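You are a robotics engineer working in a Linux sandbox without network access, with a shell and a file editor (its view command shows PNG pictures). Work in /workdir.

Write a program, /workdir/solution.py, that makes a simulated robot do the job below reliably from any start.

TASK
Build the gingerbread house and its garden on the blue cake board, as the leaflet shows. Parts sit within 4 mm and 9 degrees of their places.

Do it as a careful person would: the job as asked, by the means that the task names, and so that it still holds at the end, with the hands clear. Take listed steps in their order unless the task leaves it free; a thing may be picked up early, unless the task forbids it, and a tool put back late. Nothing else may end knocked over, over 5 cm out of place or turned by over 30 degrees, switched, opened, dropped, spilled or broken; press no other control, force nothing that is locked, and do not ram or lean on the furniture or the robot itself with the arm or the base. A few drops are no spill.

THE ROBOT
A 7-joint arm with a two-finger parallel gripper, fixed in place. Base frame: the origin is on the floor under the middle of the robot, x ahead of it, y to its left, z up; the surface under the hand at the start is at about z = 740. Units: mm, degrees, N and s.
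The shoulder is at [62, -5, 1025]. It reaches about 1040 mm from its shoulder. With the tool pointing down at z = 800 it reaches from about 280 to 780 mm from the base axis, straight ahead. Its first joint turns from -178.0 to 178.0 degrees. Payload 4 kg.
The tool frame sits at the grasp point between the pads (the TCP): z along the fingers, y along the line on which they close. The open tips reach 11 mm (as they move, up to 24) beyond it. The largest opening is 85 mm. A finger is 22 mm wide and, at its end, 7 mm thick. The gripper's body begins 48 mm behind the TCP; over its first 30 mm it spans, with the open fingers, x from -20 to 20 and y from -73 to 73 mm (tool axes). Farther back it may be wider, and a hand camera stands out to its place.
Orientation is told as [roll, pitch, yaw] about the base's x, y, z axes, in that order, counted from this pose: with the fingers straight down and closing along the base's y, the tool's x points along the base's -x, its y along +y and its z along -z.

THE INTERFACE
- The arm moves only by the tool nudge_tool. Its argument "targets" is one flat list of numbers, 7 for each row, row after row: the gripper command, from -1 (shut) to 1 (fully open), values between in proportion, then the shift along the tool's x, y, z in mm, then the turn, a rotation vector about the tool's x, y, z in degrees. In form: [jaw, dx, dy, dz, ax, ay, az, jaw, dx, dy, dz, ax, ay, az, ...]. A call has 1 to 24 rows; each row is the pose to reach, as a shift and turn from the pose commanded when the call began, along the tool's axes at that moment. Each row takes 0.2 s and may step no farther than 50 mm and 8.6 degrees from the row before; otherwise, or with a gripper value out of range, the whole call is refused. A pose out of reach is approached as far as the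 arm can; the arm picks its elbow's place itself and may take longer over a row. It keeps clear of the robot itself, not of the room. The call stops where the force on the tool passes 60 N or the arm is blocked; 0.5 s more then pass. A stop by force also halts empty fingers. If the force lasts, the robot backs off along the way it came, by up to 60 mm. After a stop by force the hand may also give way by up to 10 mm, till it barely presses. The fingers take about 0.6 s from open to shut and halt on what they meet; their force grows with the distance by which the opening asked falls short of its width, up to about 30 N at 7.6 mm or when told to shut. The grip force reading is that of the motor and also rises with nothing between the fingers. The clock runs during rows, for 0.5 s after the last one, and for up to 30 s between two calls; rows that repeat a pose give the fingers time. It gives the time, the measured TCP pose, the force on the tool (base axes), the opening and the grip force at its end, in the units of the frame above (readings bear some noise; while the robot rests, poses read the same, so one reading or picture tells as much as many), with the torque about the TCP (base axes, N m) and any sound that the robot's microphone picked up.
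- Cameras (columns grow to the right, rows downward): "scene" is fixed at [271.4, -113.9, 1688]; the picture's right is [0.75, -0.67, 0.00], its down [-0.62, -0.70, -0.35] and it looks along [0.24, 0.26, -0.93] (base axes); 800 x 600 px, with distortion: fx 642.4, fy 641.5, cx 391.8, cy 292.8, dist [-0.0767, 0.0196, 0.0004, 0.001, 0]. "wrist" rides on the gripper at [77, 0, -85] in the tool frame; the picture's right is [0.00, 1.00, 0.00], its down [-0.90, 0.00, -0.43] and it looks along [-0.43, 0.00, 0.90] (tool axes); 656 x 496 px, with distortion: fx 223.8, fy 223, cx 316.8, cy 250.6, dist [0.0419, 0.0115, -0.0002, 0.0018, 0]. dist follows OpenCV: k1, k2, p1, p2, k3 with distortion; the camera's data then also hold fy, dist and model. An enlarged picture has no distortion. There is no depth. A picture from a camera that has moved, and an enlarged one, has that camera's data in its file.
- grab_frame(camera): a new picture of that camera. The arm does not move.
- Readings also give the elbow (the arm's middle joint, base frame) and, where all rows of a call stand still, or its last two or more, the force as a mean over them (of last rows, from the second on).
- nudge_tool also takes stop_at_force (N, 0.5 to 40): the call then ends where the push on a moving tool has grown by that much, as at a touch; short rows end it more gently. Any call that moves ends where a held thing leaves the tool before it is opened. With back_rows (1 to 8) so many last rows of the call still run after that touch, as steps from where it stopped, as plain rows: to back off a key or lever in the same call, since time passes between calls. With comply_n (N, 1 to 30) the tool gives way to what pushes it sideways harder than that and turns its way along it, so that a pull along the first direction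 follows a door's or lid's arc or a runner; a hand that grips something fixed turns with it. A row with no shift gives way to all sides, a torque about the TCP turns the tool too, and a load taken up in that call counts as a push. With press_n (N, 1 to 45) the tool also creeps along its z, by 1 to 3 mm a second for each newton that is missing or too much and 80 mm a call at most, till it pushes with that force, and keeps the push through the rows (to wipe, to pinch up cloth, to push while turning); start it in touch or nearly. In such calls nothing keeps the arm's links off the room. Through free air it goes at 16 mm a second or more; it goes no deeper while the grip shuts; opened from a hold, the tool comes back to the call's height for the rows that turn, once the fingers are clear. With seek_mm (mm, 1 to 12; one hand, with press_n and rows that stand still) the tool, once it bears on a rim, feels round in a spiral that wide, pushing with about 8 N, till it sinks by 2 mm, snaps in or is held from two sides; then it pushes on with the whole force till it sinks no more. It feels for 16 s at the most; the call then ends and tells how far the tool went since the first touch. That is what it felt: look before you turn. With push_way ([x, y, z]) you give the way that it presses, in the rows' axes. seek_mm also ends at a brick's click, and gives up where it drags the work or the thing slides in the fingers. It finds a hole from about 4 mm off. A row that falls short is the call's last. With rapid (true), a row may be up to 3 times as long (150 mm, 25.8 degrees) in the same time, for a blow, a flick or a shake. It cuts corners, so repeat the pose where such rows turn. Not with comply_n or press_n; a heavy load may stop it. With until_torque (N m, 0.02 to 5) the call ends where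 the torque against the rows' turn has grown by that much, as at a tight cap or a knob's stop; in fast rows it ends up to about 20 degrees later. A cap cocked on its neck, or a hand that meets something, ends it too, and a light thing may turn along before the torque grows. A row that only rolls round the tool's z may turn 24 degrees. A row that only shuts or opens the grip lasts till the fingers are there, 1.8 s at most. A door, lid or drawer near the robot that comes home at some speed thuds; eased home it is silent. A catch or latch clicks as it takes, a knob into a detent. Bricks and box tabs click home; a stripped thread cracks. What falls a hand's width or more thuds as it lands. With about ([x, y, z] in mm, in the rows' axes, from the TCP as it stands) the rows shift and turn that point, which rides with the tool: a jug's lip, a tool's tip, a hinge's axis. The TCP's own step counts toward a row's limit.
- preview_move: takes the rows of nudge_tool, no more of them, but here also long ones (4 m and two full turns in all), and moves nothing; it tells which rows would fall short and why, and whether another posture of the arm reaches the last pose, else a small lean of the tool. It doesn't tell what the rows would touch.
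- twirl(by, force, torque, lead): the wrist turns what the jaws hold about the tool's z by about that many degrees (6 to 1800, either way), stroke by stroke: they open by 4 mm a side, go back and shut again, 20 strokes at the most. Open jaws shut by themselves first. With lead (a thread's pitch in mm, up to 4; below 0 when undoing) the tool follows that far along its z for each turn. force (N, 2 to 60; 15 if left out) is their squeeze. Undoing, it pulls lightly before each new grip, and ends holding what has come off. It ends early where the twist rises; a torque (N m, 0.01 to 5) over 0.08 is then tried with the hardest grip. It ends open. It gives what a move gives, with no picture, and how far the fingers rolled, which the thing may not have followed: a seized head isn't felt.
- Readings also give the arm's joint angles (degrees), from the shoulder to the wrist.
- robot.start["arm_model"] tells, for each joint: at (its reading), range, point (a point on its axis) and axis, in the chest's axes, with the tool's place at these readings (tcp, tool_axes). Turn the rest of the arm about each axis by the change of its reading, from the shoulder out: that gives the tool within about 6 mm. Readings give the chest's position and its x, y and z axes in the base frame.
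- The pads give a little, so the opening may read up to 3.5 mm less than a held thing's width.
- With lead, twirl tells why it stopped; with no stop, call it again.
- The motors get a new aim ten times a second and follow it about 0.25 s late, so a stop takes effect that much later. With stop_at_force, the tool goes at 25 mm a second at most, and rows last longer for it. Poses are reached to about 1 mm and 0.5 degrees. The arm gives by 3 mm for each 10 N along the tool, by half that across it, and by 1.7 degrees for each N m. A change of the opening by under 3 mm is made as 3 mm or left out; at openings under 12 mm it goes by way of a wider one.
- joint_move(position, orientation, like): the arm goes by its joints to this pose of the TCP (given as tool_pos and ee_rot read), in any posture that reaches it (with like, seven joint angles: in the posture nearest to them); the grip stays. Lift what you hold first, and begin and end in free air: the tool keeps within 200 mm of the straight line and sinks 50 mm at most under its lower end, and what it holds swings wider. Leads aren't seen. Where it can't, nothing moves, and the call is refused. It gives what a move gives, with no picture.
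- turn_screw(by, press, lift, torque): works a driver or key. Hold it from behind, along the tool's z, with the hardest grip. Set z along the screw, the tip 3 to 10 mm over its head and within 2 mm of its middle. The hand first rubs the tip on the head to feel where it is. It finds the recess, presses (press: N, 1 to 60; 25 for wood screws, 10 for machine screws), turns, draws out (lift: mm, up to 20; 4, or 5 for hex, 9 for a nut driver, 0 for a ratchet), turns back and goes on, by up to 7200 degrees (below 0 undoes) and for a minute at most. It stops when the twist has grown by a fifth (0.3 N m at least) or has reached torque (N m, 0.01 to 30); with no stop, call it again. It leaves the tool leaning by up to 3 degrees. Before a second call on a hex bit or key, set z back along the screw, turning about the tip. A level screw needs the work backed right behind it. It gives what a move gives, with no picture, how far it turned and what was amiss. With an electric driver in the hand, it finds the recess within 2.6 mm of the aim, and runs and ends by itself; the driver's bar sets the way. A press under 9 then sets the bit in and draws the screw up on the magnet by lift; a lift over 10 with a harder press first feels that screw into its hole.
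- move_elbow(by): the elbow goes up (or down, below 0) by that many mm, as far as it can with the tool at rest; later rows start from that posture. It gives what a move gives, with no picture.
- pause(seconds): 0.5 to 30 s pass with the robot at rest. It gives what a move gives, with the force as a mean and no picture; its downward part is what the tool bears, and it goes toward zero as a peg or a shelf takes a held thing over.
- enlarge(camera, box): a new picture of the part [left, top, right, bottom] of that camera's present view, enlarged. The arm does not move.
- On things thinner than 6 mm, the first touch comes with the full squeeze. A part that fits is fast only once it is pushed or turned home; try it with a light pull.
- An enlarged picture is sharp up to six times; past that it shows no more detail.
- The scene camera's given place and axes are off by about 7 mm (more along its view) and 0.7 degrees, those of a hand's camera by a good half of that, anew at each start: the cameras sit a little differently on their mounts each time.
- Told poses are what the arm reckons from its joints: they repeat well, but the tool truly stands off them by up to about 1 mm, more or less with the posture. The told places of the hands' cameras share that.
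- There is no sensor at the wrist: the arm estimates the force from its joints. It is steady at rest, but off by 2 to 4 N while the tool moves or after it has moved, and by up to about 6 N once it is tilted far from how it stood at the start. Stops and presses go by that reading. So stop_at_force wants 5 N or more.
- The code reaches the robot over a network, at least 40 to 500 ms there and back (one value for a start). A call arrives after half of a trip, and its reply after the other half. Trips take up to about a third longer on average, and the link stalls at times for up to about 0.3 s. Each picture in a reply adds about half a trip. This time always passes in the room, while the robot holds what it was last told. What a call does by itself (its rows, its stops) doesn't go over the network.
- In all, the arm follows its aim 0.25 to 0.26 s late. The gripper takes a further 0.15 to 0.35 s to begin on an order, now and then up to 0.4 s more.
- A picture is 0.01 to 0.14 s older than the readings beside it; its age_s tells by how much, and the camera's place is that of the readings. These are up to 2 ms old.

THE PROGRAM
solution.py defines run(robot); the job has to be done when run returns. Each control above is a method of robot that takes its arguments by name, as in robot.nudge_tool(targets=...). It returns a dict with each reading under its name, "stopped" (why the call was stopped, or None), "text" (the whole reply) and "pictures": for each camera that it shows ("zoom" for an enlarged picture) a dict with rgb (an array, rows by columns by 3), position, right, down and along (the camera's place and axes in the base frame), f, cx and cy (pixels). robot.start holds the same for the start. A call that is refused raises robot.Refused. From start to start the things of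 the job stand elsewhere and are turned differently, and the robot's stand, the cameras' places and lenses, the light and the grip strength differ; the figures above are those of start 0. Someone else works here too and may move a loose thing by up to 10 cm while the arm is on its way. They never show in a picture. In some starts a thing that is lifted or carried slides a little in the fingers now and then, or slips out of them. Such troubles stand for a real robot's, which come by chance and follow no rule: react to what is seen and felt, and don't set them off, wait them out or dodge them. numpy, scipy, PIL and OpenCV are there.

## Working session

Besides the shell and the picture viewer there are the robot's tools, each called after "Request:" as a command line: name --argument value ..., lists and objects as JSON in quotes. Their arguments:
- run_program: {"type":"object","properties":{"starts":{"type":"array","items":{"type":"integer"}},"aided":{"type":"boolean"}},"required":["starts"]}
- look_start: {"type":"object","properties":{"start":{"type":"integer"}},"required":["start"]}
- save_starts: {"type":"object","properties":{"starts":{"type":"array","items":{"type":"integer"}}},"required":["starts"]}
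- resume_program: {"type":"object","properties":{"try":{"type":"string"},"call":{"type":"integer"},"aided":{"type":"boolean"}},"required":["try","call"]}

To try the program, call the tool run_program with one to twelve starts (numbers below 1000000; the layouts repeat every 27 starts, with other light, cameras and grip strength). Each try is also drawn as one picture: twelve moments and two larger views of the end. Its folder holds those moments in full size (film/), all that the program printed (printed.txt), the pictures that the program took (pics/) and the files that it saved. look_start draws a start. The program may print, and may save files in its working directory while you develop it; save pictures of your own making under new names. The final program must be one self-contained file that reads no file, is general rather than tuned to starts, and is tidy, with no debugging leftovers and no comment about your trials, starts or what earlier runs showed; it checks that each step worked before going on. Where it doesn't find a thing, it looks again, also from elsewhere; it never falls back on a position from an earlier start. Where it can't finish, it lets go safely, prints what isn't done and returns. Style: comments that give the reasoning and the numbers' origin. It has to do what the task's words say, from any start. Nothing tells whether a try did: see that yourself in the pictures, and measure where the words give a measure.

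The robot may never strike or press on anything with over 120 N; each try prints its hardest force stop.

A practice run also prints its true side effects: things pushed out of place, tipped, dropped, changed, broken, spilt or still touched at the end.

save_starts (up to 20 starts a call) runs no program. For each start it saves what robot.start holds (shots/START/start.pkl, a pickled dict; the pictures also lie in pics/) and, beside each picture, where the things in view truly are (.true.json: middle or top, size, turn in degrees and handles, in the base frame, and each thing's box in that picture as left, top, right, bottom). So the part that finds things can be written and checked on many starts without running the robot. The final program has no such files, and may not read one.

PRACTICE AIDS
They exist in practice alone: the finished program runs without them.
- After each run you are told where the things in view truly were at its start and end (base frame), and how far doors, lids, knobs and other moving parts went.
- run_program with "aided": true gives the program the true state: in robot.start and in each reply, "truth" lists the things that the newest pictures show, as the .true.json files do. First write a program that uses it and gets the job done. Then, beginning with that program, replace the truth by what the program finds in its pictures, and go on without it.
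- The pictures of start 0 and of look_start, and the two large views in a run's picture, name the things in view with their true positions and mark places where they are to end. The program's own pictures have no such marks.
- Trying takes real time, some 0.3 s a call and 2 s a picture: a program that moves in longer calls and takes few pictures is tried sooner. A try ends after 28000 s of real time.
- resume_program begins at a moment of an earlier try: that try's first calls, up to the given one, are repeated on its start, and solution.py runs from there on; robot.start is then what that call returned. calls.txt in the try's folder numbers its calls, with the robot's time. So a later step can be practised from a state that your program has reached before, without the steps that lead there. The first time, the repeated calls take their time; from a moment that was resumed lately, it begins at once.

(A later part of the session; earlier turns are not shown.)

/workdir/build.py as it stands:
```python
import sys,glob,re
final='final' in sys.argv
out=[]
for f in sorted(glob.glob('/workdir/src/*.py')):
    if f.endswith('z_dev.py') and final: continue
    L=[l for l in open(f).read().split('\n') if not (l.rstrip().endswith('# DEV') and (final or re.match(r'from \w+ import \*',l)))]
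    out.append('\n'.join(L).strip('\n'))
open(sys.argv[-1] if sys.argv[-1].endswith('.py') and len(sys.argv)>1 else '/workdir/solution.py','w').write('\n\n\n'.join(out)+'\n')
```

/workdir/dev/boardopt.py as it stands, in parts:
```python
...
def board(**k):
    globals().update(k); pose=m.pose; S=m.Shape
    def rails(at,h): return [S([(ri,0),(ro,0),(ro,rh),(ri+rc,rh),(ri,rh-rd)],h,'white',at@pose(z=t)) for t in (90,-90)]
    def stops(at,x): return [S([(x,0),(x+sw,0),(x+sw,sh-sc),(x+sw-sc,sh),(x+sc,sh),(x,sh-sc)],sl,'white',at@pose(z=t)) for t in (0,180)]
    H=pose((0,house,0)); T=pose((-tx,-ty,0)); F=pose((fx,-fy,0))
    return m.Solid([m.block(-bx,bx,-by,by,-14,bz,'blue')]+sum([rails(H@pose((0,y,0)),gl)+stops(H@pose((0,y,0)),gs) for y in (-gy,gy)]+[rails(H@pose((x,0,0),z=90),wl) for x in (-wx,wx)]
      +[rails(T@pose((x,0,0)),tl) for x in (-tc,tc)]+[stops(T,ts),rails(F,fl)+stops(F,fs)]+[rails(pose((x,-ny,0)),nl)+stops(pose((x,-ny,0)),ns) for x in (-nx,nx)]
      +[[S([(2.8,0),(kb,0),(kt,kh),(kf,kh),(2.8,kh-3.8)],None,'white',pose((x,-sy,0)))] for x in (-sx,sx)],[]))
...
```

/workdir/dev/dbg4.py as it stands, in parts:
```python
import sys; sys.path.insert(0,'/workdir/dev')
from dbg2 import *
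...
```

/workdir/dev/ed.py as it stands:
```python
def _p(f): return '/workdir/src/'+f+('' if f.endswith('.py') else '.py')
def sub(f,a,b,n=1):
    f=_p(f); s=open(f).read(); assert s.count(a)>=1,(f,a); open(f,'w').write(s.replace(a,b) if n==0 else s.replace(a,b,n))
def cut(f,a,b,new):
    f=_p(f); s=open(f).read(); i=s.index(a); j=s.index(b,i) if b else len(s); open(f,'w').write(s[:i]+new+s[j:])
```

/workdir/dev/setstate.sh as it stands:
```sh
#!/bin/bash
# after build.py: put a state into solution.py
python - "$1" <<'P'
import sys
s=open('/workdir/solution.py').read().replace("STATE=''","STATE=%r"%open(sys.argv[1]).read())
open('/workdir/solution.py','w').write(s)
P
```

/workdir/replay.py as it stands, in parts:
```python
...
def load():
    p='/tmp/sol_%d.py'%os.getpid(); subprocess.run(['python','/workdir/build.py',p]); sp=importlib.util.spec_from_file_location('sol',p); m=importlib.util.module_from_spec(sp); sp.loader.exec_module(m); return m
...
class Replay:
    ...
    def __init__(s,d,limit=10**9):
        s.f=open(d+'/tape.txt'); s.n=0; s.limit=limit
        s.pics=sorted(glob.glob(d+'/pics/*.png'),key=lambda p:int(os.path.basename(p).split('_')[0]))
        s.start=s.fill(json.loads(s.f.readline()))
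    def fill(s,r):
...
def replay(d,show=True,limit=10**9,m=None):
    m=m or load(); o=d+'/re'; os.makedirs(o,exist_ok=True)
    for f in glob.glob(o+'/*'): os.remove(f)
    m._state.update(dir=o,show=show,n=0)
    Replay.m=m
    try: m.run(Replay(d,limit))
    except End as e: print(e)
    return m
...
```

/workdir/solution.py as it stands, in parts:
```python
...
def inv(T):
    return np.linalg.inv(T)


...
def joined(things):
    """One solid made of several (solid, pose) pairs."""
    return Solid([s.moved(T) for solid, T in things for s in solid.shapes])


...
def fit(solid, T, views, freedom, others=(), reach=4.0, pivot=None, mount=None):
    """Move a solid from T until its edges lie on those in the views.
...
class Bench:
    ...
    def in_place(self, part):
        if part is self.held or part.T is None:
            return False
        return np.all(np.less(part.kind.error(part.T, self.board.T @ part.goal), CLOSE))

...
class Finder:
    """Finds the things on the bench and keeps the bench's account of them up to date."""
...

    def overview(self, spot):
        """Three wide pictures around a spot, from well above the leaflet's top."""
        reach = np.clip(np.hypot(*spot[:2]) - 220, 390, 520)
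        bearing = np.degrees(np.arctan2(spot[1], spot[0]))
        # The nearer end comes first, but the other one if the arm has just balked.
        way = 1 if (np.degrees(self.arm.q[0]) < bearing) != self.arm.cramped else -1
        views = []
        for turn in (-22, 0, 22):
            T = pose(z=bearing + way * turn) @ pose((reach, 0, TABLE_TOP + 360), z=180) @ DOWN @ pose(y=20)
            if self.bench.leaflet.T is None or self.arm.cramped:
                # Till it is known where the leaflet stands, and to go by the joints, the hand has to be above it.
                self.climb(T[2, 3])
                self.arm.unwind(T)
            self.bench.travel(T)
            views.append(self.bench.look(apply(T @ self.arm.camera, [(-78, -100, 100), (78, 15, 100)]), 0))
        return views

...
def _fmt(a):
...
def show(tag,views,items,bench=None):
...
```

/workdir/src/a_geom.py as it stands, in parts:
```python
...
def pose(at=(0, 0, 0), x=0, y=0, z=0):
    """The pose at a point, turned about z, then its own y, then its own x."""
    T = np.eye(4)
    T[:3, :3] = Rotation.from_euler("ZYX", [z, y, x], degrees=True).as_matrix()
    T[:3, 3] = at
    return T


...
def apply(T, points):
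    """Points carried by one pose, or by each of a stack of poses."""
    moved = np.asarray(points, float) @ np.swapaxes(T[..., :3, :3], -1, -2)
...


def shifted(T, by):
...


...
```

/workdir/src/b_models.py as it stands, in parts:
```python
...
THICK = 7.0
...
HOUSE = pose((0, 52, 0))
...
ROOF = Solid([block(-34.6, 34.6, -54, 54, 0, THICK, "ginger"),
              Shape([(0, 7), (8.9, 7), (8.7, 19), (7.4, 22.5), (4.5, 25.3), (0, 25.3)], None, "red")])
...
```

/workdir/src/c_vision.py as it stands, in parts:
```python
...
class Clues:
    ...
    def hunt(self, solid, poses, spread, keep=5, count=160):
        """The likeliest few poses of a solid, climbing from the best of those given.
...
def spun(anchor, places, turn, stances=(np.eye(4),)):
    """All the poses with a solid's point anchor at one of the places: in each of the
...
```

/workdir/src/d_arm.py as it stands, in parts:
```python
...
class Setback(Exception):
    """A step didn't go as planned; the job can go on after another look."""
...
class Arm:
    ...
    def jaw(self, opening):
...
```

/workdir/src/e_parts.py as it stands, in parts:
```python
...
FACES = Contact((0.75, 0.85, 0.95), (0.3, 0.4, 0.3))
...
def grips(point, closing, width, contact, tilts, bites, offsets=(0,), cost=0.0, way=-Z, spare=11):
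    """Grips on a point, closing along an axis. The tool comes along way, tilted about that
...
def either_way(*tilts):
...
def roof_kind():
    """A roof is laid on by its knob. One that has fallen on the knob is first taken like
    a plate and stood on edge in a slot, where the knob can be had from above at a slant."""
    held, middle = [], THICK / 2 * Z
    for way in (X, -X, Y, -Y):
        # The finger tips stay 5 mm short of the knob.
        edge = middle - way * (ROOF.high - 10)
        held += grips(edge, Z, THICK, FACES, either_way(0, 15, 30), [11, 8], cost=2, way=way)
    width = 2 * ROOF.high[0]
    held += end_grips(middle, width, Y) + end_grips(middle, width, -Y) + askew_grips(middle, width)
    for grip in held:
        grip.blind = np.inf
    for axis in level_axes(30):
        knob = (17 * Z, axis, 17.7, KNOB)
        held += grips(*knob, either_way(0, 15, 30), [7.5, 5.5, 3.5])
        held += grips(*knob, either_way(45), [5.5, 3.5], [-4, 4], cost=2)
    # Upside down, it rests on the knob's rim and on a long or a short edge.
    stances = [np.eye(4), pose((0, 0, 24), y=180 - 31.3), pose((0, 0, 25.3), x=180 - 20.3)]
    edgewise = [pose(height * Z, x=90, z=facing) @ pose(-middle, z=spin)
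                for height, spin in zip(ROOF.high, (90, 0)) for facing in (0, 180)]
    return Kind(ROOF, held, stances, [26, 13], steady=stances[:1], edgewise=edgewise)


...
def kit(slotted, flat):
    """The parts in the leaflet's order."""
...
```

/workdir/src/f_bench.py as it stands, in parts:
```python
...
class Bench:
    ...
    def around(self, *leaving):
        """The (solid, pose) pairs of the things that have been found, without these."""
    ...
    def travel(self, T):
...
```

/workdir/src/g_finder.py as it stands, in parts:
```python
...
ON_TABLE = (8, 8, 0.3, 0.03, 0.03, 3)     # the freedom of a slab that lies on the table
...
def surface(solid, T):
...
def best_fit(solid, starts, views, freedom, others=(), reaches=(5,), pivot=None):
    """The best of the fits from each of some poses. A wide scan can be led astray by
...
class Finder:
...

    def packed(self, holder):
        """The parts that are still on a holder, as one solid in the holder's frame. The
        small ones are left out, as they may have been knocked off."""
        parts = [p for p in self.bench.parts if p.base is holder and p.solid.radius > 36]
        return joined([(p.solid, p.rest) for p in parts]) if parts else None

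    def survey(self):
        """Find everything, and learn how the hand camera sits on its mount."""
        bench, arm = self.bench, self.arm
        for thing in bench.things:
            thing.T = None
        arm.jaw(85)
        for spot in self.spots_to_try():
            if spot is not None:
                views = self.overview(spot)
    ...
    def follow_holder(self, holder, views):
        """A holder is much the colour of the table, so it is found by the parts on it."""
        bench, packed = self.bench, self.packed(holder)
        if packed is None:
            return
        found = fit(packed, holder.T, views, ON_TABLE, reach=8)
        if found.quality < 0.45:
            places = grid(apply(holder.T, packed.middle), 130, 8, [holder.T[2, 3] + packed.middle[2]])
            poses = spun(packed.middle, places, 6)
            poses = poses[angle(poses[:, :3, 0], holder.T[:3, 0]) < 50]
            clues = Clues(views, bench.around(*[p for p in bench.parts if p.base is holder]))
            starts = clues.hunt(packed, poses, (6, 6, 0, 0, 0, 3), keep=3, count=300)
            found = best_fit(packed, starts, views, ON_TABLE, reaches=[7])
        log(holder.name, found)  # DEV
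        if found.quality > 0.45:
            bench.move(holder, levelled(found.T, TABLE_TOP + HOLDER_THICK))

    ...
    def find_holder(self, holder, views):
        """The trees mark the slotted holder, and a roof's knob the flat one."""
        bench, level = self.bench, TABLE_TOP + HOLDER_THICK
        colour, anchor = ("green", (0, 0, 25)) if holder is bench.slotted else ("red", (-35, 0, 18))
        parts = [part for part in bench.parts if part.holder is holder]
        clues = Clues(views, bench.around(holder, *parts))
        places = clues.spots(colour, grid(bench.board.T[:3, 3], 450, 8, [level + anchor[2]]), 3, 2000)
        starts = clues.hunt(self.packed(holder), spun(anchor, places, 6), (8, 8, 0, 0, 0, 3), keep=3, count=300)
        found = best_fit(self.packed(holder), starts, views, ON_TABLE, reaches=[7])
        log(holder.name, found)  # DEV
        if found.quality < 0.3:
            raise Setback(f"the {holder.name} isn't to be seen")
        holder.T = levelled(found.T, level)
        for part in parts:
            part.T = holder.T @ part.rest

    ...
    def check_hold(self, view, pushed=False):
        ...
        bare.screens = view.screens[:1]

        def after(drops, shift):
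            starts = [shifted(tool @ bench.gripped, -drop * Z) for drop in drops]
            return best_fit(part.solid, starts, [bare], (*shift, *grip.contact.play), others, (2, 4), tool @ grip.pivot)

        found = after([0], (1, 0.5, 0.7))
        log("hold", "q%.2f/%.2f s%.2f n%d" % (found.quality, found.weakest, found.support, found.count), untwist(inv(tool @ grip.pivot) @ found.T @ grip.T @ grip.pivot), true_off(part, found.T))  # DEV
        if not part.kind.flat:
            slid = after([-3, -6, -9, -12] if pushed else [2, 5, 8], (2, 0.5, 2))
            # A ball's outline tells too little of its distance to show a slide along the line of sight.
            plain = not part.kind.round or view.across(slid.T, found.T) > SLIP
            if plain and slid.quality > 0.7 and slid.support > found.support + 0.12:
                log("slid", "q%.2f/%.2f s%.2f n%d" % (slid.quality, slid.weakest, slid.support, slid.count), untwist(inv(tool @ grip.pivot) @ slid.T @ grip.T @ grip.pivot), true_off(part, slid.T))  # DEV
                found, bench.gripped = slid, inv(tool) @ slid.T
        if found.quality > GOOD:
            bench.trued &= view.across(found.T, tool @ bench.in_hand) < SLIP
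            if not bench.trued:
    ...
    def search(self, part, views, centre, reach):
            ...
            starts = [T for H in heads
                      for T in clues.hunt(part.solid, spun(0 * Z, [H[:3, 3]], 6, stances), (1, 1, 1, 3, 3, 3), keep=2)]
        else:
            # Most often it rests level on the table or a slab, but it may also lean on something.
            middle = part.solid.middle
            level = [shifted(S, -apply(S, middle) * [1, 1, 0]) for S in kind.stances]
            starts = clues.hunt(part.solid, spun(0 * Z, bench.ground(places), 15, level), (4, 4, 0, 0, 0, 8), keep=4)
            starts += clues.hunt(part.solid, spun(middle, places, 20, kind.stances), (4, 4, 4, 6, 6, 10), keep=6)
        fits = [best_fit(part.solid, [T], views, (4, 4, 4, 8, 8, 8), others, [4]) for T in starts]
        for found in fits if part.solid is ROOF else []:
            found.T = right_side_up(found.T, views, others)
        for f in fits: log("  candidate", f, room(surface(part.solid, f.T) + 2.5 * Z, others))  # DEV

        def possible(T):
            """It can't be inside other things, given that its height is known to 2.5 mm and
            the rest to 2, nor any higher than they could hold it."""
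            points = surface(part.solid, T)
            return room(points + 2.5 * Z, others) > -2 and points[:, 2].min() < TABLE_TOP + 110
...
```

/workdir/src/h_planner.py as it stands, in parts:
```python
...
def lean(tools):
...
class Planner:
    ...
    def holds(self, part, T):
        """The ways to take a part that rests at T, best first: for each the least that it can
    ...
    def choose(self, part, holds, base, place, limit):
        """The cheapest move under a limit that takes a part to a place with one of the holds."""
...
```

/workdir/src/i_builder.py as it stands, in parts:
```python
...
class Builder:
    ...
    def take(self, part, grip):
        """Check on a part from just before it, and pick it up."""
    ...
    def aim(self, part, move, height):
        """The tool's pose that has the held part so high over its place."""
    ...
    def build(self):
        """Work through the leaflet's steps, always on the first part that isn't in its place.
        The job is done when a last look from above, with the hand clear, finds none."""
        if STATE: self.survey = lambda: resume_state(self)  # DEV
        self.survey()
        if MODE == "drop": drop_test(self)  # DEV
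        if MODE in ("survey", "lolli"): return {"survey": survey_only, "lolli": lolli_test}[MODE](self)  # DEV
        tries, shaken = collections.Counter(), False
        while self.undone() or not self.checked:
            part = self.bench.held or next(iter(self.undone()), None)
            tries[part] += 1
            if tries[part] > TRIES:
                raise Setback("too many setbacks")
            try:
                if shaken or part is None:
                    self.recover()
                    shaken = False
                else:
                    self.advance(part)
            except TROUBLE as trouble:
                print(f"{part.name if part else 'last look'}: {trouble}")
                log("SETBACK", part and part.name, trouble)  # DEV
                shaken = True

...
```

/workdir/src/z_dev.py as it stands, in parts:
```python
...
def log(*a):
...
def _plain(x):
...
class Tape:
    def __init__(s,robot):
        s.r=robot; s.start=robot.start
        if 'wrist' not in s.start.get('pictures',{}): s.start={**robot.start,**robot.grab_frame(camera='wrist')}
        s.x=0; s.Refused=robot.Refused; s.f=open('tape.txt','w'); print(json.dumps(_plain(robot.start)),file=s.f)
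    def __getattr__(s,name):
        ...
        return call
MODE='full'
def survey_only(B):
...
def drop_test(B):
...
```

View /workdir/runs/065_start1018/film.png

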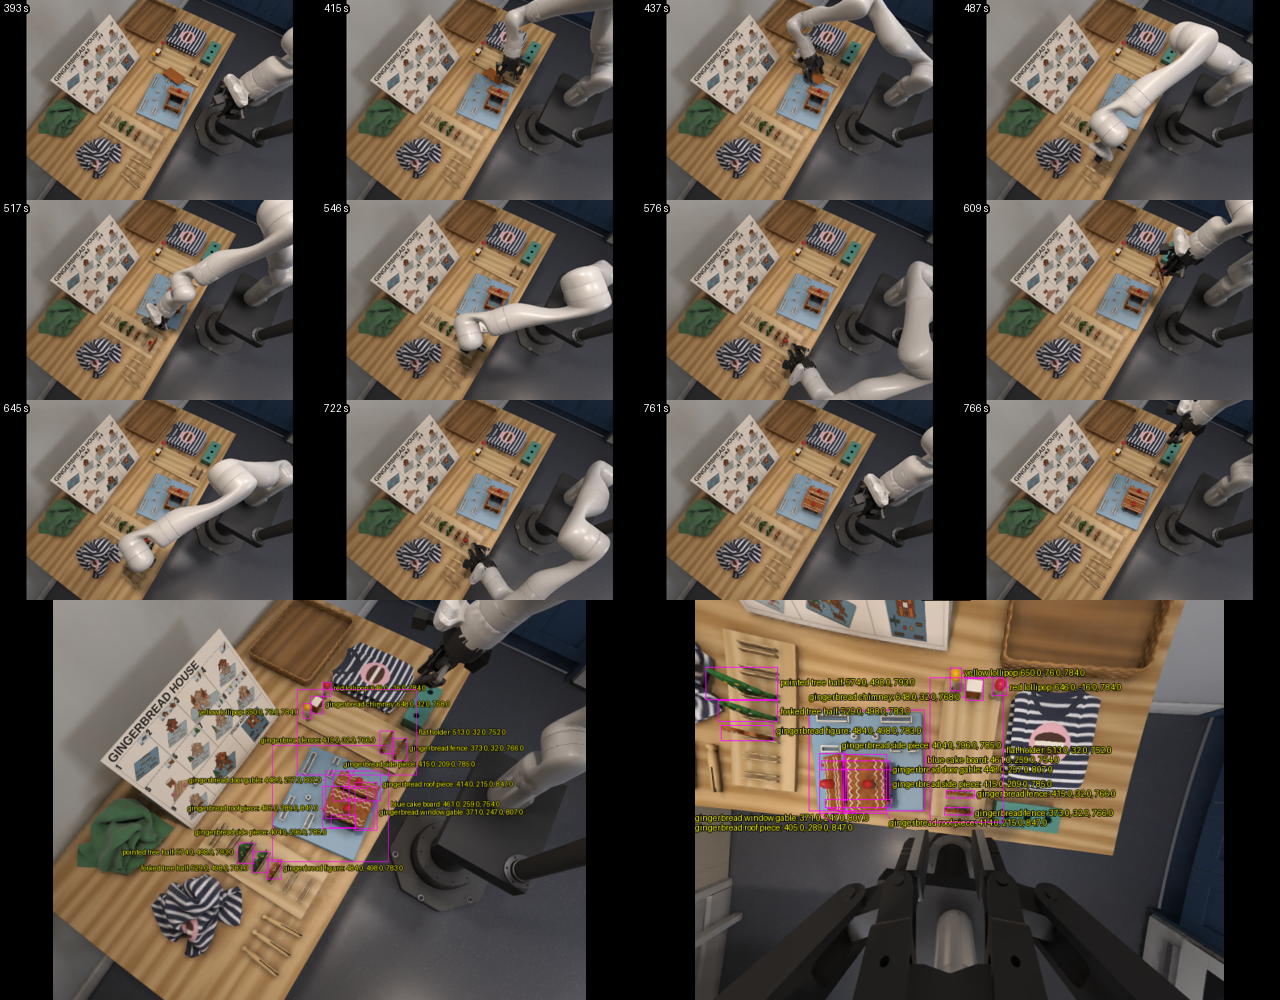

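```bash
cd /workdir && python - <<'E'
import sys; sys.path.insert(0,'/workdir/dev')
from ed import *
sub('g_finder.py','''    def packed(self, holder):
        """The parts that are still on a holder, as one solid in the holder's frame. The
        small ones are left out, as they may have been knocked off."""
        parts = [p for p in self.bench.parts if p.base is holder and p.solid.radius > 36]
''','''    def packed(self, holder, radius=0):
        """The parts over some size that are still on a holder, as one solid in the holder's frame."""
        parts = [p for p in self.bench.parts if p.base is holder and p.solid.radius > radius]
''')
sub('g_finder.py','''        starts = clues.hunt(self.packed(holder), spun(anchor, places, 6), (8, 8, 0, 0, 0, 3), keep=3, count=300)
        found = best_fit(self.packed(holder), starts, views, ON_TABLE, reaches=[7])
''','''        packed = self.packed(holder, 36)        # the small parts may have been knocked off
        starts = clues.hunt(packed, spun(anchor, places, 6), (8, 8, 0, 0, 0, 3), keep=3, count=300)
        found = best_fit(packed, starts, views, ON_TABLE, reaches=[7])
''')
sub('g_finder.py',"        if not part.kind.flat:\n            slid","        if not (part.kind.flat or grip.width == THICK):\n            slid")
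sub('e_parts.py','''    held, middle = [], THICK / 2 * Z
''','''    held, middle = [], THICK / 2 * Z
    faces = FACES._replace(steps=np.arange(0.75, 1.2, 0.1))     # the pads may or may not meet icing
''')
sub('e_parts.py',"grips(edge, Z, THICK, FACES, either_way(0, 15, 30)","grips(edge, Z, THICK, faces, either_way(0, 15, 30)")
E
python build.py && dev/setstate.sh dev/r1025.json; sed -n 116,130p runs/060_start1025/calls.txt | cut -c1-100; python - <<'E'
import sys; sys.path.insert(0,'/workdir')
from replay import *
m=load()
for p in m.kit(None,None): print(p.name, round(p.solid.radius,1), len(p.kind.grips))
E
```

```text
116 310.9 s nudge_tool
117 312.6 s nudge_tool
118 314.2 s nudge_tool
119 315.8 s nudge_tool
120 317.1 s nudge_tool
121 318.7 s nudge_tool
122 323.9 s nudge_tool
123 324.5 s enlarge
124 326.5 s nudge_tool
125 328.0 s nudge_tool
126 330.2 s nudge_tool
127 334.5 s nudge_tool
128 334.9 s enlarge
129 338.4 s nudge_tool
130 338.9 s enlarge
window gable 85.1 44
door gable 85.1 44
left side piece 46.5 116
right side piece 46.5 116
left roof 65.4 1580
right roof 65.4 1580
chimney 26.9 552
forked tree half 44.1 116
pointed tree half 52.0 116
red lollipop 37.0 11112
yellow lollipop 37.0 11112
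figure 42.3 116
left fence 36.2 116
right fence 36.2 116
```

```bash
cd /workdir && cat > dev/dbg5.py <<'E'
import sys; sys.path.insert(0,'/workdir')
from replay import *
sp=importlib.util.spec_from_file_location('sol','/workdir/runs/065_start1018/solution.py'); m=importlib.util.module_from_spec(sp); sp.loader.exec_module(m)
fh=m.Finder.follow_holder; cnt=[0]
def follow(self,holder,views):
    b=self.bench
    if holder is b.flat:
        cnt[0]+=1
        parts=[p for p in b.parts if p.base is holder]; print([p.name for p in parts])
        for name,pk in (('old',self.packed(holder)),('all',m.joined([(p.solid,p.rest) for p in parts])),('own',m.joined([(p.solid,m.inv(holder.T)@p.T) for p in parts]))):
            for reach in (3,8):
                print(cnt[0],name,reach,m._fmt(m.fit(pk,holder.T,views,m.ON_TABLE,reach=reach)))
        m.show('fh%d'%cnt[0],views,[(self.packed(holder),holder.T)])
    fh(self,holder,views)
m.Finder.follow_holder=follow
replay('runs/065_start1018',show=True,m=m)
E
sed -i 's/s.start=s.fill(json.loads(s.f.readline()))/s.start=s.fill(json.loads(s.f.readline()))/' replay.py; ls runs/065_start1018/pics | head -5; timeout 500 python dev/dbg5.py 2>&1 | tail -40
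```

```text
216_zoom.json
216_zoom.png
217_wrist.json
217_wrist.png
220_zoom.json
Traceback (most recent call last):
  File "/workdir/dev/dbg5.py", line 16, in <module>
    replay('runs/065_start1018',show=True,m=m)
    ~~~~~~^^^^^^^^^^^^^^^^^^^^^^^^^^^^^^^^^^^^
  File "/workdir/replay.py", line 45, in replay
    try: m.run(Replay(d,limit))
         ~~~~~^^^^^^^^^^^^^^^^^
  File "/workdir/runs/065_start1018/solution.py", line 2471, in run
    builder = Builder(robot)
  File "/workdir/runs/065_start1018/solution.py", line 2233, in __init__
    self.arm = Arm(robot)
               ~~~^^^^^^^
  File "/workdir/runs/065_start1018/solution.py", line 976, in __init__
    self.lens = robot.start["pictures"]["wrist"]
                ~~~~~~~~~~~~~~~~~~~~~~~^^^^^^^^^
KeyError: 'wrist'
```

```bash
cd /workdir && cat runs/065_start1018/pics/217_wrist.json | head -c 600; echo; python - <<'E'
s=open('/workdir/replay.py').read()
s=s.replace("        s.start=s.fill(json.loads(s.f.readline()))\n","""        st=json.loads(s.f.readline())
        if 'wrist' not in st.get('pictures',{}):
            st.setdefault('pictures',{})['wrist']=json.load(open(next(f for f in s.pics if f.endswith('_wrist.png'))[:-3]+'json'))
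        s.start=s.fill(st)
""")
open('/workdir/replay.py','w').write(s)
E
timeout 550 python dev/dbg5.py 2>&1 | tail -40
```

```text
{"position": [270.7, 338.9, 1205.2], "right": [0.7765, -0.63, 0.0029], "down": [-0.6274, -0.7728, 0.0965], "along": [-0.0586, -0.0768, -0.9954], "f": 223.8, "cx": 316.8, "cy": 250.6, "fy": 223.0, "dist": [0.0419, 0.0115, -0.0002, 0.0018, 0], "model": "radial", "age_s": 0.02}
['chimney', 'red lollipop', 'yellow lollipop', 'left fence', 'right fence']
1 old 3 q0.61/0.49 s0.38 n729 at [512.4  31.6 750.1] ypr [-0.3  0.   0. ]
1 old 8 q0.61/0.49 s0.38 n729 at [512.4  31.6 750.1] ypr [-0.3  0.   0. ]
1 all 3 q0.64/0.55 s0.42 n979 at [512.4  31.8 750. ] ypr [-0.1  0.   0. ]
1 all 8 q0.64/0.55 s0.42 n979 at [512.4  31.8 750. ] ypr [-0.1  0.   0. ]
1 own 3 q0.75/0.64 s0.48 n983 at [512.3  32.1 750. ] ypr [-0.1  0.  -0. ]
1 own 8 q0.75/0.64 s0.48 n983 at [512.3  32.1 750. ] ypr [-0.1  0.  -0. ]
right roof: the fingers didn't close on it
['chimney', 'red lollipop', 'yellow lollipop', 'left fence', 'right fence']
2 old 3 q0.57/0.44 s0.37 n723 at [512.5  31.3 750. ] ypr [-0.3  0.   0. ]
2 old 8 q0.56/0.42 s0.37 n723 at [512.5  31.3 750. ] ypr [-0.4  0.   0. ]
2 all 3 q0.61/0.51 s0.39 n966 at [512.5  31.6 749.9] ypr [-0.2  0.   0. ]
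2 all 8 q0.61/0.50 s0.39 n966 at [512.5  31.6 749.9] ypr [-0.1  0.   0. ]
2 own 3 q0.67/0.57 s0.43 n977 at [512.2  31.5 750. ] ypr [-0.4  0.   0. ]
2 own 8 q0.67/0.57 s0.43 n977 at [512.2  31.5 750. ] ypr [-0.4  0.   0. ]
right roof: it doesn't sit in the fingers as it did
['chimney', 'red lollipop', 'yellow lollipop', 'left fence', 'right fence']
3 old 3 q0.46/0.33 s0.26 n389 at [513.3  33.  750.1] ypr [-1.3 -0.   0. ]
3 old 8 q0.45/0.19 s0.25 n396 at [512.7  37.7 749.9] ypr [-3.8  0.   0. ]
3 all 3 q0.56/0.44 s0.35 n641 at [512.5  31.7 750. ] ypr [-0.2  0.   0. ]
3 all 8 q0.54/0.45 s0.34 n640 at [512.5  33.4 749.9] ypr [-1.  0.  0.]
3 own 3 q0.80/0.68 s0.50 n658 at [512.4  31.5 750. ] ypr [-0.5 -0.   0. ]
3 own 8 q0.80/0.68 s0.50 n658 at [512.4  31.5 750. ] ypr [-0.5 -0.   0. ]
right roof: it doesn't sit in the fingers as it did
['chimney', 'red lollipop', 'yellow lollipop', 'left fence']
4 old 3 q0.48/0.27 s0.26 n363 at [512.6  38.3 749.9] ypr [-4.1  0.   0. ]
4 old 8 q0.48/0.27 s0.26 n362 at [512.6  38.3 749.9] ypr [-4.1  0.   0. ]
4 all 3 q0.47/0.15 s0.28 n604 at [512.5  37.6 750. ] ypr [-3.4 -0.   0. ]
4 all 8 q0.52/0.46 s0.34 n612 at [512.4  35.9 750. ] ypr [-2.  0. -0.]
4 own 3 q0.75/0.69 s0.48 n627 at [512.5  36.9 750.1] ypr [-3.4 -0.   0. ]
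4 own 8 q0.75/0.69 s0.48 n626 at [512.5  37.  750.1] ypr [-3.4 -0.   0. ]
['chimney', 'red lollipop', 'yellow lollipop', 'left fence']
5 old 3 q0.43/0.17 s0.23 n536 at [512.5  37.9 750. ] ypr [-3.9 -0.   0. ]
5 old 8 q0.39/0.09 s0.22 n537 at [512.5  38.  750. ] ypr [-3.8 -0.   0. ]
5 all 3 q0.50/0.35 s0.30 n780 at [512.5  37.5 750. ] ypr [-2.9 -0.   0. ]
5 all 8 q0.52/0.42 s0.32 n778 at [512.5  36.7 750. ] ypr [-2.4  0.   0. ]
5 own 3 q0.62/0.50 s0.40 n803 at [512.4  38.2 750.2] ypr [-4.1 -0.  -0. ]
5 own 8 q0.62/0.50 s0.40 n803 at [512.4  38.2 750.2] ypr [-4.1 -0.  -0. ]
All parts are in their places.
```

```bash
cd /workdir && python - <<'E'
import sys; sys.path.insert(0,'/workdir/dev')
from ed import *
cut('g_finder.py','    def packed(self, holder, radius=0):','    def survey(self):','')
sub('g_finder.py','''        packed = self.packed(holder, 36)        # the small parts may have been knocked off
''','''        packed = joined([(part.solid, part.rest) for part in parts])
''')
sub('g_finder.py','''        bench, packed = self.bench, self.packed(holder)
        if packed is None:
            return
''','''        bench, parts = self.bench, [part for part in self.bench.parts if part.base is holder]
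        if not parts:
            return
        packed = joined([(part.solid, inv(holder.T) @ part.T) for part in parts])
''')
sub('g_finder.py',"bench.around(*[p for p in bench.parts if p.base is holder]))","bench.around(*parts))")
E
grep -n "packed" src/*.py | cut -c1-150; python build.py && dev/setstate.sh dev/r1025.json
```

```text
src/e_parts.py:223:    straight down. It comes packed at rest on its holder. guides are the parts that it has to
src/g_finder.py:218:        packed = joined([(part.solid, inv(holder.T) @ part.T) for part in parts])
src/g_finder.py:219:        found = fit(packed, holder.T, views, ON_TABLE, reach=8)
src/g_finder.py:221:            places = grid(apply(holder.T, packed.middle), 130, 8, [holder.T[2, 3] + packed.middle[2]])
src/g_finder.py:222:            poses = spun(packed.middle, places, 6)
src/g_finder.py:225:            starts = clues.hunt(packed, poses, (6, 6, 0, 0, 0, 3), keep=3, count=300)
src/g_finder.py:226:            found = best_fit(packed, starts, views, ON_TABLE, reaches=[7])
src/g_finder.py:246:        packed = joined([(part.solid, part.rest) for part in parts])
src/g_finder.py:247:        starts = clues.hunt(packed, spun(anchor, places, 6), (8, 8, 0, 0, 0, 3), keep=3, count=300)
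src/g_finder.py:248:        found = best_fit(packed, starts, views, ON_TABLE, reaches=[7])
```

Request:
resume_program --try "060_start1025" --call 126 --aided true

```text
start 1025: the program ran to its end; ended at 694 s after 124 calls; force stops 0; side effects: none; picture: runs/066_start1025/film.png
truly, at the start (base frame, mm): blue cake board middle [541.0, 258.0, 754.0], turned -84.0 degrees; gingerbread window gable middle [603.0, 488.0, 803.0], turned -90.0 degrees; gingerbread door gable middle [648.0, 488.0, 803.0], turned -90.0 degrees; gingerbread side piece middle [378.0, 488.0, 781.0], turned -90.0 degrees; gingerbread side piece middle [423.0, 488.0, 781.0], turned -90.0 degrees; gingerbread roof piece middle [478.0, 32.0, 762.0], turned 0.0 degrees; gingerbread roof piece middle [570.0, 32.0, 762.0], turned 0.0 degrees; gingerbread chimney middle [648.0, 32.0, 768.0], turned -90.0 degrees; forked tree half middle [513.0, 488.0, 783.0], turned -90.0 degrees; pointed tree half middle [558.0, 488.0, 793.0], turned -90.0 degrees; gingerbread figure middle [468.0, 488.0, 783.0], turned -90.0 degrees; red lollipop middle [647.0, -16.0, 784.0], turned -90.0 degrees; yellow lollipop middle [650.0, 77.0, 784.0], turned -90.0 degrees; gingerbread fence middle [373.0, 32.0, 766.0], turned -90.0 degrees; gingerbread fence middle [415.0, 32.0, 766.0], turned -90.0 degrees; flat holder middle [513.0, 32.0, 752.0], turned -90.0 degrees
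truly, at the end (base frame, mm): blue cake board middle [541.0, 258.0, 754.0], turned -84.0 degrees; gingerbread window gable middle [632.0, 268.0, 807.0], turned -84.0 degrees; gingerbread door gable middle [553.0, 259.0, 807.0], turned -84.0 degrees; gingerbread roof piece middle [588.0, 301.0, 847.0], turned 96.0 degrees; gingerbread roof piece middle [595.0, 226.0, 847.0], turned 96.0 degrees; gingerbread chimney middle [648.0, 32.0, 768.0], turned -90.0 degrees; forked tree half middle [513.0, 488.0, 783.0], turned -90.0 degrees; pointed tree half middle [558.0, 488.0, 793.0], turned -90.0 degrees; gingerbread figure middle [468.0, 488.0, 783.0], turned -90.0 degrees; red lollipop middle [647.0, -16.0, 784.0], turned -90.0 degrees; yellow lollipop middle [650.0, 77.0, 784.0], turned -90.0 degrees; gingerbread fence middle [373.0, 32.0, 766.0], turned -90.0 degrees; gingerbread fence middle [415.0, 32.0, 766.0], turned -90.0 degrees
right roof: it isn't to be seen
right roof: it isn't where it was
right roof: it isn't where it was
right roof: it isn't where it was
right roof: it isn't to be seen
right roof: it isn't to be seen
right roof: it isn't where it was
right roof: it isn't to be seen
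Stopped: too many setbacks. Not in place: right roof.
```

```bash
cd /workdir && grep -v -E "confirm|   arm| board q" runs/066_start1025/log.txt | cut -c1-200 | head -70
```

```text
[351/2] slotted holder q0.74/0.52 s0.51 n810 at [513.4 487.4 749.9] ypr [-0.2 -0.   0. ]
[351/2] flat holder q0.82/0.75 s0.52 n1114 at [513.   30.8 749.8] ypr [-0.1  0.   0. ]
[351/8]   candidate q0.29/0.00 s0.14 n78 at [607.6 263.5 779.3] ypr [-143.4   30.2 -178.1] -3.47
[351/8]   candidate q0.26/0.00 s0.10 n74 at [621.9 265.2 772.6] ypr [-90.7  33.   -1.7] -3.25
[351/8]   candidate q0.36/0.00 s0.10 n22 at [612.2 270.8 779.1] ypr [-50.4   4.2 162. ] -3.40
[351/8]   candidate q0.00/0.00 s0.00 n16 at [601.2 270.4 779.3] ypr [-157.6   -0.1  160. ] -3.31
[351/8]   candidate q0.35/0.00 s0.22 n178 at [598.8 243.  825.1] ypr [ -81.8   17.1 -171.1] -3.27
[351/8]   candidate q0.45/0.42 s0.20 n99 at [606.8 252.6 811.3] ypr [ -80.3   28.9 -161.7] -3.46
[351/8]   candidate q0.36/0.00 s0.21 n212 at [615.1 239.3 794.6] ypr [ -72.8   32.4 -163.2] -3.35
[351/8]   candidate q0.35/0.25 s0.20 n137 at [618.7 252.3 799.9] ypr [ -50.8   21.2 -160. ] -3.40
[351/8]   candidate q0.28/0.03 s0.17 n135 at [619.8 264.1 780.6] ypr [-130.2   39.8   -5.6] -3.38
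[351/8]   candidate q0.72/0.51 s0.53 n89 at [629.7 249.6 781.4] ypr [ -75.6   46.6 -179.6] -3.37
[372/9] SETBACK right roof it isn't to be seen
[386/10] slotted holder q0.75/0.48 s0.53 n802 at [513.8 487.3 749.9] ypr [-0.1 -0.   0. ]
[386/10] flat holder q0.82/0.72 s0.56 n1118 at [513.1  30.7 749.9] ypr [-0.1  0.   0. ]
[386/15]   candidate q0.38/0.00 s0.17 n36 at [607.7 264.9 777.3] ypr [-155.2   31.   174. ] -3.45
[386/15]   candidate q0.68/0.35 s0.50 n81 at [632.8 260.6 778.1] ypr [-84.9  36.2 176. ] -3.46
[386/15]   candidate q0.70/0.60 s0.15 n13 at [615.8 266.7 778.1] ypr [-56.9   0.  159. ] -3.39
[386/15]   candidate q0.00/0.00 s0.01 n16 at [601.6 270.2 779. ] ypr [-159.     0.3  159.2] -3.40
[386/15]   candidate q0.43/0.38 s0.20 n103 at [610.  256.  807.7] ypr [ -87.6   12.9 -171.4] -3.37
[386/15]   candidate q0.29/0.00 s0.17 n160 at [598.1 245.4 820.6] ypr [-71.6  25.7   9.6] -3.38
[386/15]   candidate q0.64/0.11 s0.48 n172 at [591.8 240.3 843.8] ypr [-84.5  38.   -1.3] 1.71
[386/15]   candidate q0.41/0.39 s0.22 n200 at [620.4 245.  784.2] ypr [-84.8  32.    0.6] -3.11
[386/15]   candidate q0.34/0.27 s0.17 n146 at [623.7 252.1 796.7] ypr [ -60.2   19.5 -166. ] -3.43
[386/15]   candidate q0.26/0.05 s0.14 n150 at [619.4 262.5 782.4] ypr [-128.9   33.8    8. ] -3.49
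[386/15] search right roof q0.64/0.11 s0.48 n172 at [591.8 240.3 843.8] ypr [-84.5  38.   -1.3] true-est [ 9.5  1.5 -1.2] tilt 38/38 yaw 96.0/-84
[401/17] study right roof q0.39/0.05 s0.27 n274 at [592.3 240.9 844. ] ypr [-84.5  37.   -0.5] true-est [10.2  1.2 -1.1] tilt 38/37 yaw 96.0/-84
[411/21] study right roof q0.34/0.08 s0.21 n576 at [592.6 240.8 843.5] ypr [-85.1  37.   -1.3] true-est [ 9.8  0.8 -0.9] tilt 38/37 yaw 96.0/-85
[411/25]   candidate q0.20/0.00 s0.12 n70 at [585.8 272.3 778. ] ypr [-158.6    3.2  157.8] -3.30
[411/25]   candidate q0.05/0.02 s0.02 n208 at [568.9 267.7 777.7] ypr [   7.7   33.6 -178.7] -3.33
[411/25]   candidate q0.08/0.00 s0.05 n168 at [578.6 269.1 778.4] ypr [ -20.    32.8 -178.2] -3.43
[411/25]   candidate q0.23/0.16 s0.13 n198 at [590.6 254.  777.9] ypr [ -8.9   2.3 157.6] -3.42
[411/25]   candidate q0.24/0.00 s0.07 n59 at [584.7 274.9 778.7] ypr [-156.9    0.3  153.1] -3.50
[411/25]   candidate q0.27/0.18 s0.11 n288 at [593.7 241.4 812.3] ypr [-88.6   7.7 153.9] -3.23
[411/25]   candidate q0.10/0.00 s0.06 n117 at [570.8 267.2 763.6] ypr [  4.2  30.6 178.7] -6.23
[411/25]   candidate q0.14/0.06 s0.06 n363 at [596.2 250.8 846.2] ypr [-77.8  28.2 177.6] -3.38
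[411/25]   candidate q0.13/0.06 s0.05 n225 at [587.6 249.9 807.3] ypr [-58.3  34.1 166.2] -3.15
[411/25]   candidate q0.14/0.03 s0.07 n161 at [577.7 267.3 788.6] ypr [  2.5  34.1 179.6] -2.98
[411/25] SETBACK right roof it isn't where it was
[432/26] slotted holder q0.75/0.51 s0.54 n805 at [513.9 487.6 750. ] ypr [-0.1 -0.   0. ]
[432/26] flat holder q0.81/0.68 s0.57 n1113 at [512.9  30.9 750. ] ypr [-0.1  0.   0. ]
[432/32]   candidate q0.30/0.00 s0.17 n75 at [614.3 268.9 778.7] ypr [-132.3   30.   177. ] -3.34
[432/32]   candidate q0.35/0.00 s0.20 n117 at [626.3 248.1 780.5] ypr [-71.6  34.7 179.7] -3.17
[432/32]   candidate q0.09/0.00 s0.06 n25 at [602.  270.8 779.8] ypr [-156.2   -0.4  160.1] -3.37
[432/32]   candidate q0.15/0.00 s0.06 n24 at [614.8 271.6 779.1] ypr [-55.3   3.1 157. ] -3.18
[432/32]   candidate q0.65/0.00 s0.52 n166 at [597.6 243.2 822. ] ypr [-82.   40.   18.3] -3.44
[432/32]   candidate q0.28/0.18 s0.16 n130 at [595.7 244.4 830.8] ypr [ -64.    27.9 -167.9] -3.40
[432/32]   candidate q0.26/0.00 s0.13 n85 at [613.1 265.6 794.9] ypr [ -71.    23.1 -165.5] -3.47
[432/32]   candidate q0.33/0.07 s0.16 n110 at [607.5 264.2 792.4] ypr [-129.1   29.8 -168.7] -3.49
[432/32]   candidate q0.66/0.29 s0.47 n176 at [591.6 240.3 843.9] ypr [-84.4  37.8  -1.3] 1.86
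[432/32]   candidate q0.52/0.19 s0.37 n159 at [609.  243.2 806.1] ypr [-84.1  37.4   0.9] -3.41
[432/32] search right roof q0.66/0.29 s0.47 n176 at [591.6 240.3 843.9] ypr [-84.4  37.8  -1.3] true-est [ 9.6  1.8 -1.2] tilt 38/38 yaw 96.0/-84
[446/34] study right roof q0.39/0.04 s0.28 n268 at [592.1 241.2 843.9] ypr [-84.5  37.   -0.5] true-est [10.5  1.3 -0.9] tilt 38/37 yaw 96.0/-84
[456/37] study right roof q0.36/0.10 s0.22 n575 at [592.7 241.  843.5] ypr [-85.1  37.   -1.6] true-est [10.   0.7 -0.7] tilt 38/37 yaw 96.0/-85
[456/41]   candidate q0.15/0.00 s0.06 n84 at [582.9 274.9 776.6] ypr [-152.9   -0.6  156.8] -3.43
[456/41]   candidate q0.10/0.02 s0.05 n228 at [568.4 267.1 780.8] ypr [  -2.9   33.9 -179.7] -3.38
[456/41]   candidate q0.25/0.19 s0.12 n194 at [590.6 254.1 778.2] ypr [ -8.    1.6 159.9] -3.21
[456/41]   candidate q0.09/0.00 s0.05 n147 at [588.9 264.3 778.3] ypr [-78.3  -3.2 158.9] -3.34
[456/41]   candidate q0.06/0.00 s0.02 n96 at [566.5 268.7 763.7] ypr [  -3.    29.9 -173.3] -5.71
[456/41]   candidate q0.19/0.00 s0.10 n248 at [591.9 244.  814.4] ypr [-86.9   5.3 153.2] -3.48
[456/41]   candidate q0.14/0.00 s0.06 n107 at [579.6 274.1 780.1] ypr [-154.9    9.3  155.7] -3.41
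[456/41]   candidate q0.44/0.16 s0.31 n240 at [590.3 245.7 824.7] ypr [-75.7  30.8 152.2] -3.24
[456/41]   candidate q0.18/0.08 s0.09 n182 at [583.2 262.4 801.8] ypr [ -1.5   5.7 174. ] -3.48
[456/41]   candidate q0.26/0.13 s0.15 n361 at [589.9 249.  842.9] ypr [ 99.9 -18.4 175.1] -3.40
[456/41] SETBACK right roof it isn't where it was
[477/43] slotted holder q0.75/0.50 s0.54 n797 at [514.1 487.7 749.9] ypr [-0.1 -0.   0. ]
[477/43] flat holder q0.81/0.68 s0.57 n1106 at [512.7  30.6 749.9] ypr [-0.1  0.  -0. ]
[477/48]   candidate q0.51/0.00 s0.21 n35 at [608.3 264.9 778. ] ypr [-154.8   30.7  173.3] -3.47
[477/48]   candidate q0.68/0.34 s0.49 n80 at [631.7 260.3 778.2] ypr [-84.6  36.7 177.4] -2.98
[477/48]   candidate q0.44/0.00 s0.23 n20 at [602.5 270.1 779.7] ypr [-156.8   -1.7  159.6] -3.32
```

View /workdir/runs/066_start1025/film.png

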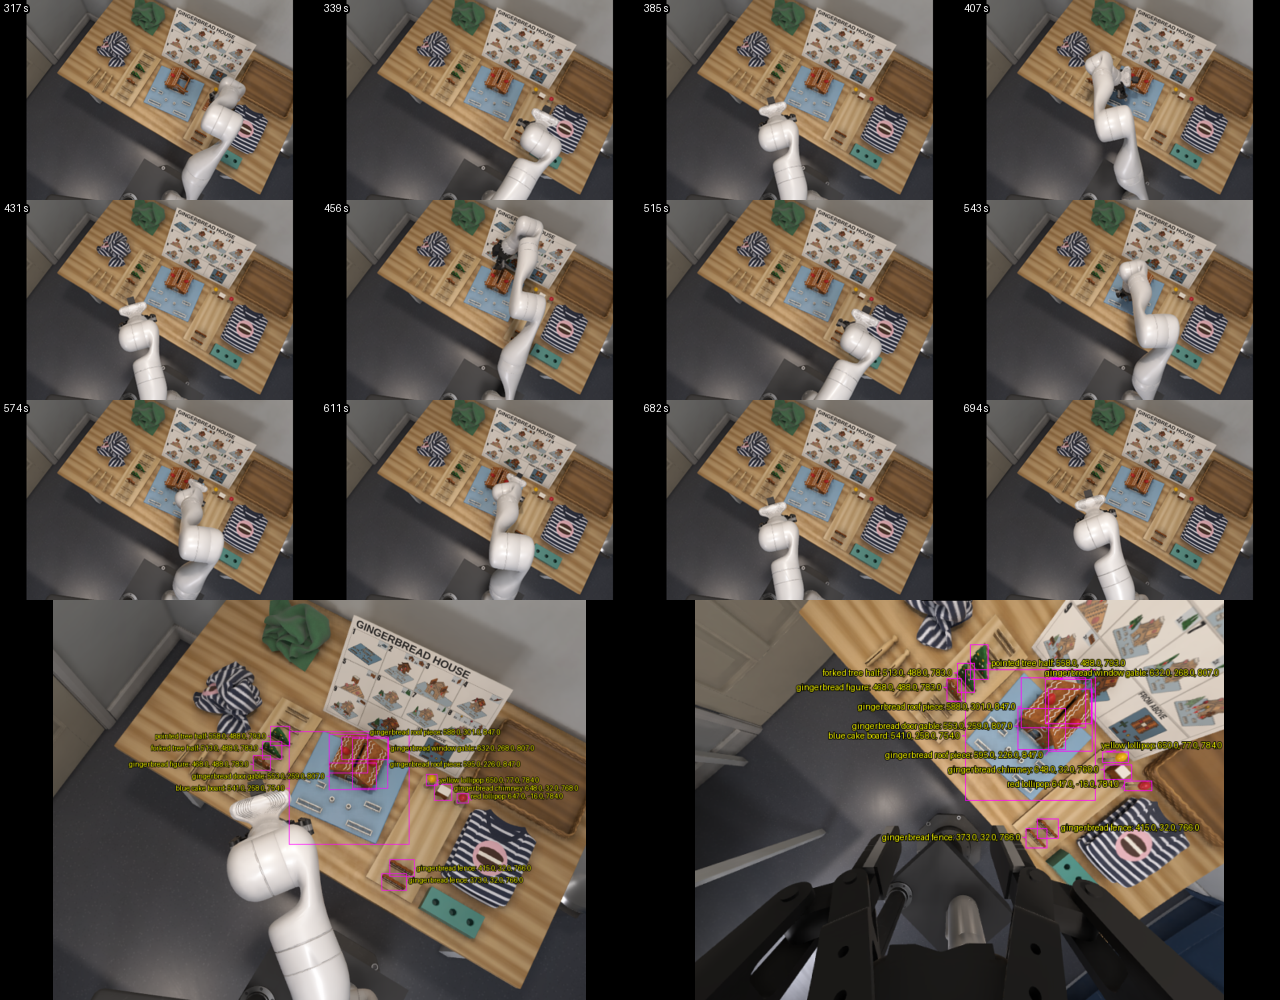

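```bash
cd /workdir && cat > dev/dbg6.py <<'E'
import sys; sys.path.insert(0,'/workdir')
from replay import *
d=sys.argv[1]
sp=importlib.util.spec_from_file_location('sol',d+'/solution.py'); m=importlib.util.module_from_spec(sp); sp.loader.exec_module(m)
def probe(self,views,tag):
    b=self.bench; out=[]
    for p in b.parts:
        if p is b.held or (p.T is not None and b.in_place(p)): continue
        f=m.best_fit(p.solid,[b.board.T@p.goal],views,(4,4,4,8,8,8),b.around(p,b.leaflet),[4])
        if f.count>20 and f.quality>.3: out.append('%s %.2f/%.2f s%.2f n%d'%(p.name,f.quality,f.weakest,f.support,f.count))
    print(tag,out,flush=True)
ov=m.Finder.overview
def overview(self,spot):
    v=ov(self,spot)
    if self.bench.parts[0].T is not None: probe(self,v,'overview')
    return v
m.Finder.overview=overview
me=m.Finder.measure
def measure(self,part,views,others):
    probe(self,views,'study '+part.name); return me(self,part,views,others)
m.Finder.measure=measure
replay(d,show=False,m=m,limit=int(sys.argv[2]))
E
(timeout 550 python dev/dbg6.py runs/063_start1002 260 > /tmp/a.txt 2>&1 & timeout 550 python dev/dbg6.py runs/066_start1025 30 > /tmp/b.txt 2>&1; wait); cut -c1-260 /tmp/a.txt /tmp/b.txt
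```

```text
study window gable []
study door gable ['right side piece 0.46/0.00 s0.27 n32', 'chimney 0.35/0.02 s0.26 n97']
study left side piece []
study right side piece []
left roof: test drop
overview []
study left roof []
study left roof []
right roof: test drop
overview []
study right roof []
right roof: test drop
overview []
study right roof []
study right roof []
overview []
All parts are in their places.
overview ['right roof 0.84/0.74 s0.61 n277']
right roof: it isn't to be seen
overview ['right roof 0.84/0.75 s0.62 n278']
study right roof ['right roof 0.83/0.71 s0.70 n331']
study right roof ['right roof 0.79/0.72 s0.68 n655']
right roof: it isn't where it was
limit
```

```bash
cd /workdir && python - <<'E'
import sys; sys.path.insert(0,'/workdir/dev')
from ed import *
sub('g_finder.py','''        fits = [best_fit(part.solid, [T], views, (4, 4, 4, 8, 8, 8), others, [4]) for T in starts]
''','''        # What slips out over its place may also have dropped right in.
        starts.append(bench.board.T @ part.goal)
        fits = [best_fit(part.solid, [T], views, (4, 4, 4, 8, 8, 8), others, [4]) for T in starts]
''')
sub('i_builder.py','''        if MODE == "drop": drop_test(self)  # DEV
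''','''        if MODE == "drop": drop_test(self)  # DEV
        if MODE == "flip": flip_test(self)  # DEV
''')
sub('z_dev.py',"MODE='full'","MODE='flip'")
sub('z_dev.py',"print(json.dumps(_plain(robot.start)),file=s.f)","print(json.dumps(_plain(s.start)),file=s.f)")
E
cat >> src/z_dev.py <<'E'
def flip_test(B):
    b,arm,P=B.bench,B.arm,B.planner; left={b.parts[4]:1,b.parts[5]:1}; rng=np.random.default_rng(int(b.board.T[0,3]))
    advance=B.advance
    def flipping(p):
        if left.get(p) and not b.held and p.base is p.holder:
            left[p]-=1; H=P.holds(p,p.T)
            for _ in range(300):
                a,c=p.T[:3,3],(b.board.T@HOUSE)[:3,3]
                xy=a+rng.uniform(.1,.8)*(c-a)+rng.normal(size=3)*25
                T=pose((*xy[:2],760),z=rng.random()*360)@(pose(y=108) if rng.random()<.7 else pose(x=108))
                T=shifted(T,(772-surface(ROOF,T)[:,2].min())*Z)
                if min(np.linalg.norm(apply(T,ROOF.middle)[:2]-apply(q.T,q.solid.middle)[:2]) for q in b.parts if q is not p)<85: continue
                mv=P.choose(p,H,b.flat,inv(b.flat.T)@T,40)
                if mv: break
            else: return advance(p)
            B.take(p,mv.grip); b.travel(b.flat.T@mv.place@inv(b.in_hand)); log('TESTDROP',p.name,arm.T[:3,3],lean(arm.T))
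            keep=arm.asked; arm.jaw(40); arm.follow([arm.aim@pose(-60*Z)],30); arm.jaw(keep)
            arm.stopped='test drop'; raise Setback('test drop')
        advance(p)
    B.advance=flipping
    undone=B.undone; B.undone=lambda:[p for p in undone() if p in b.parts[:6]]
E
python build.py
```

```text
(no output)
```

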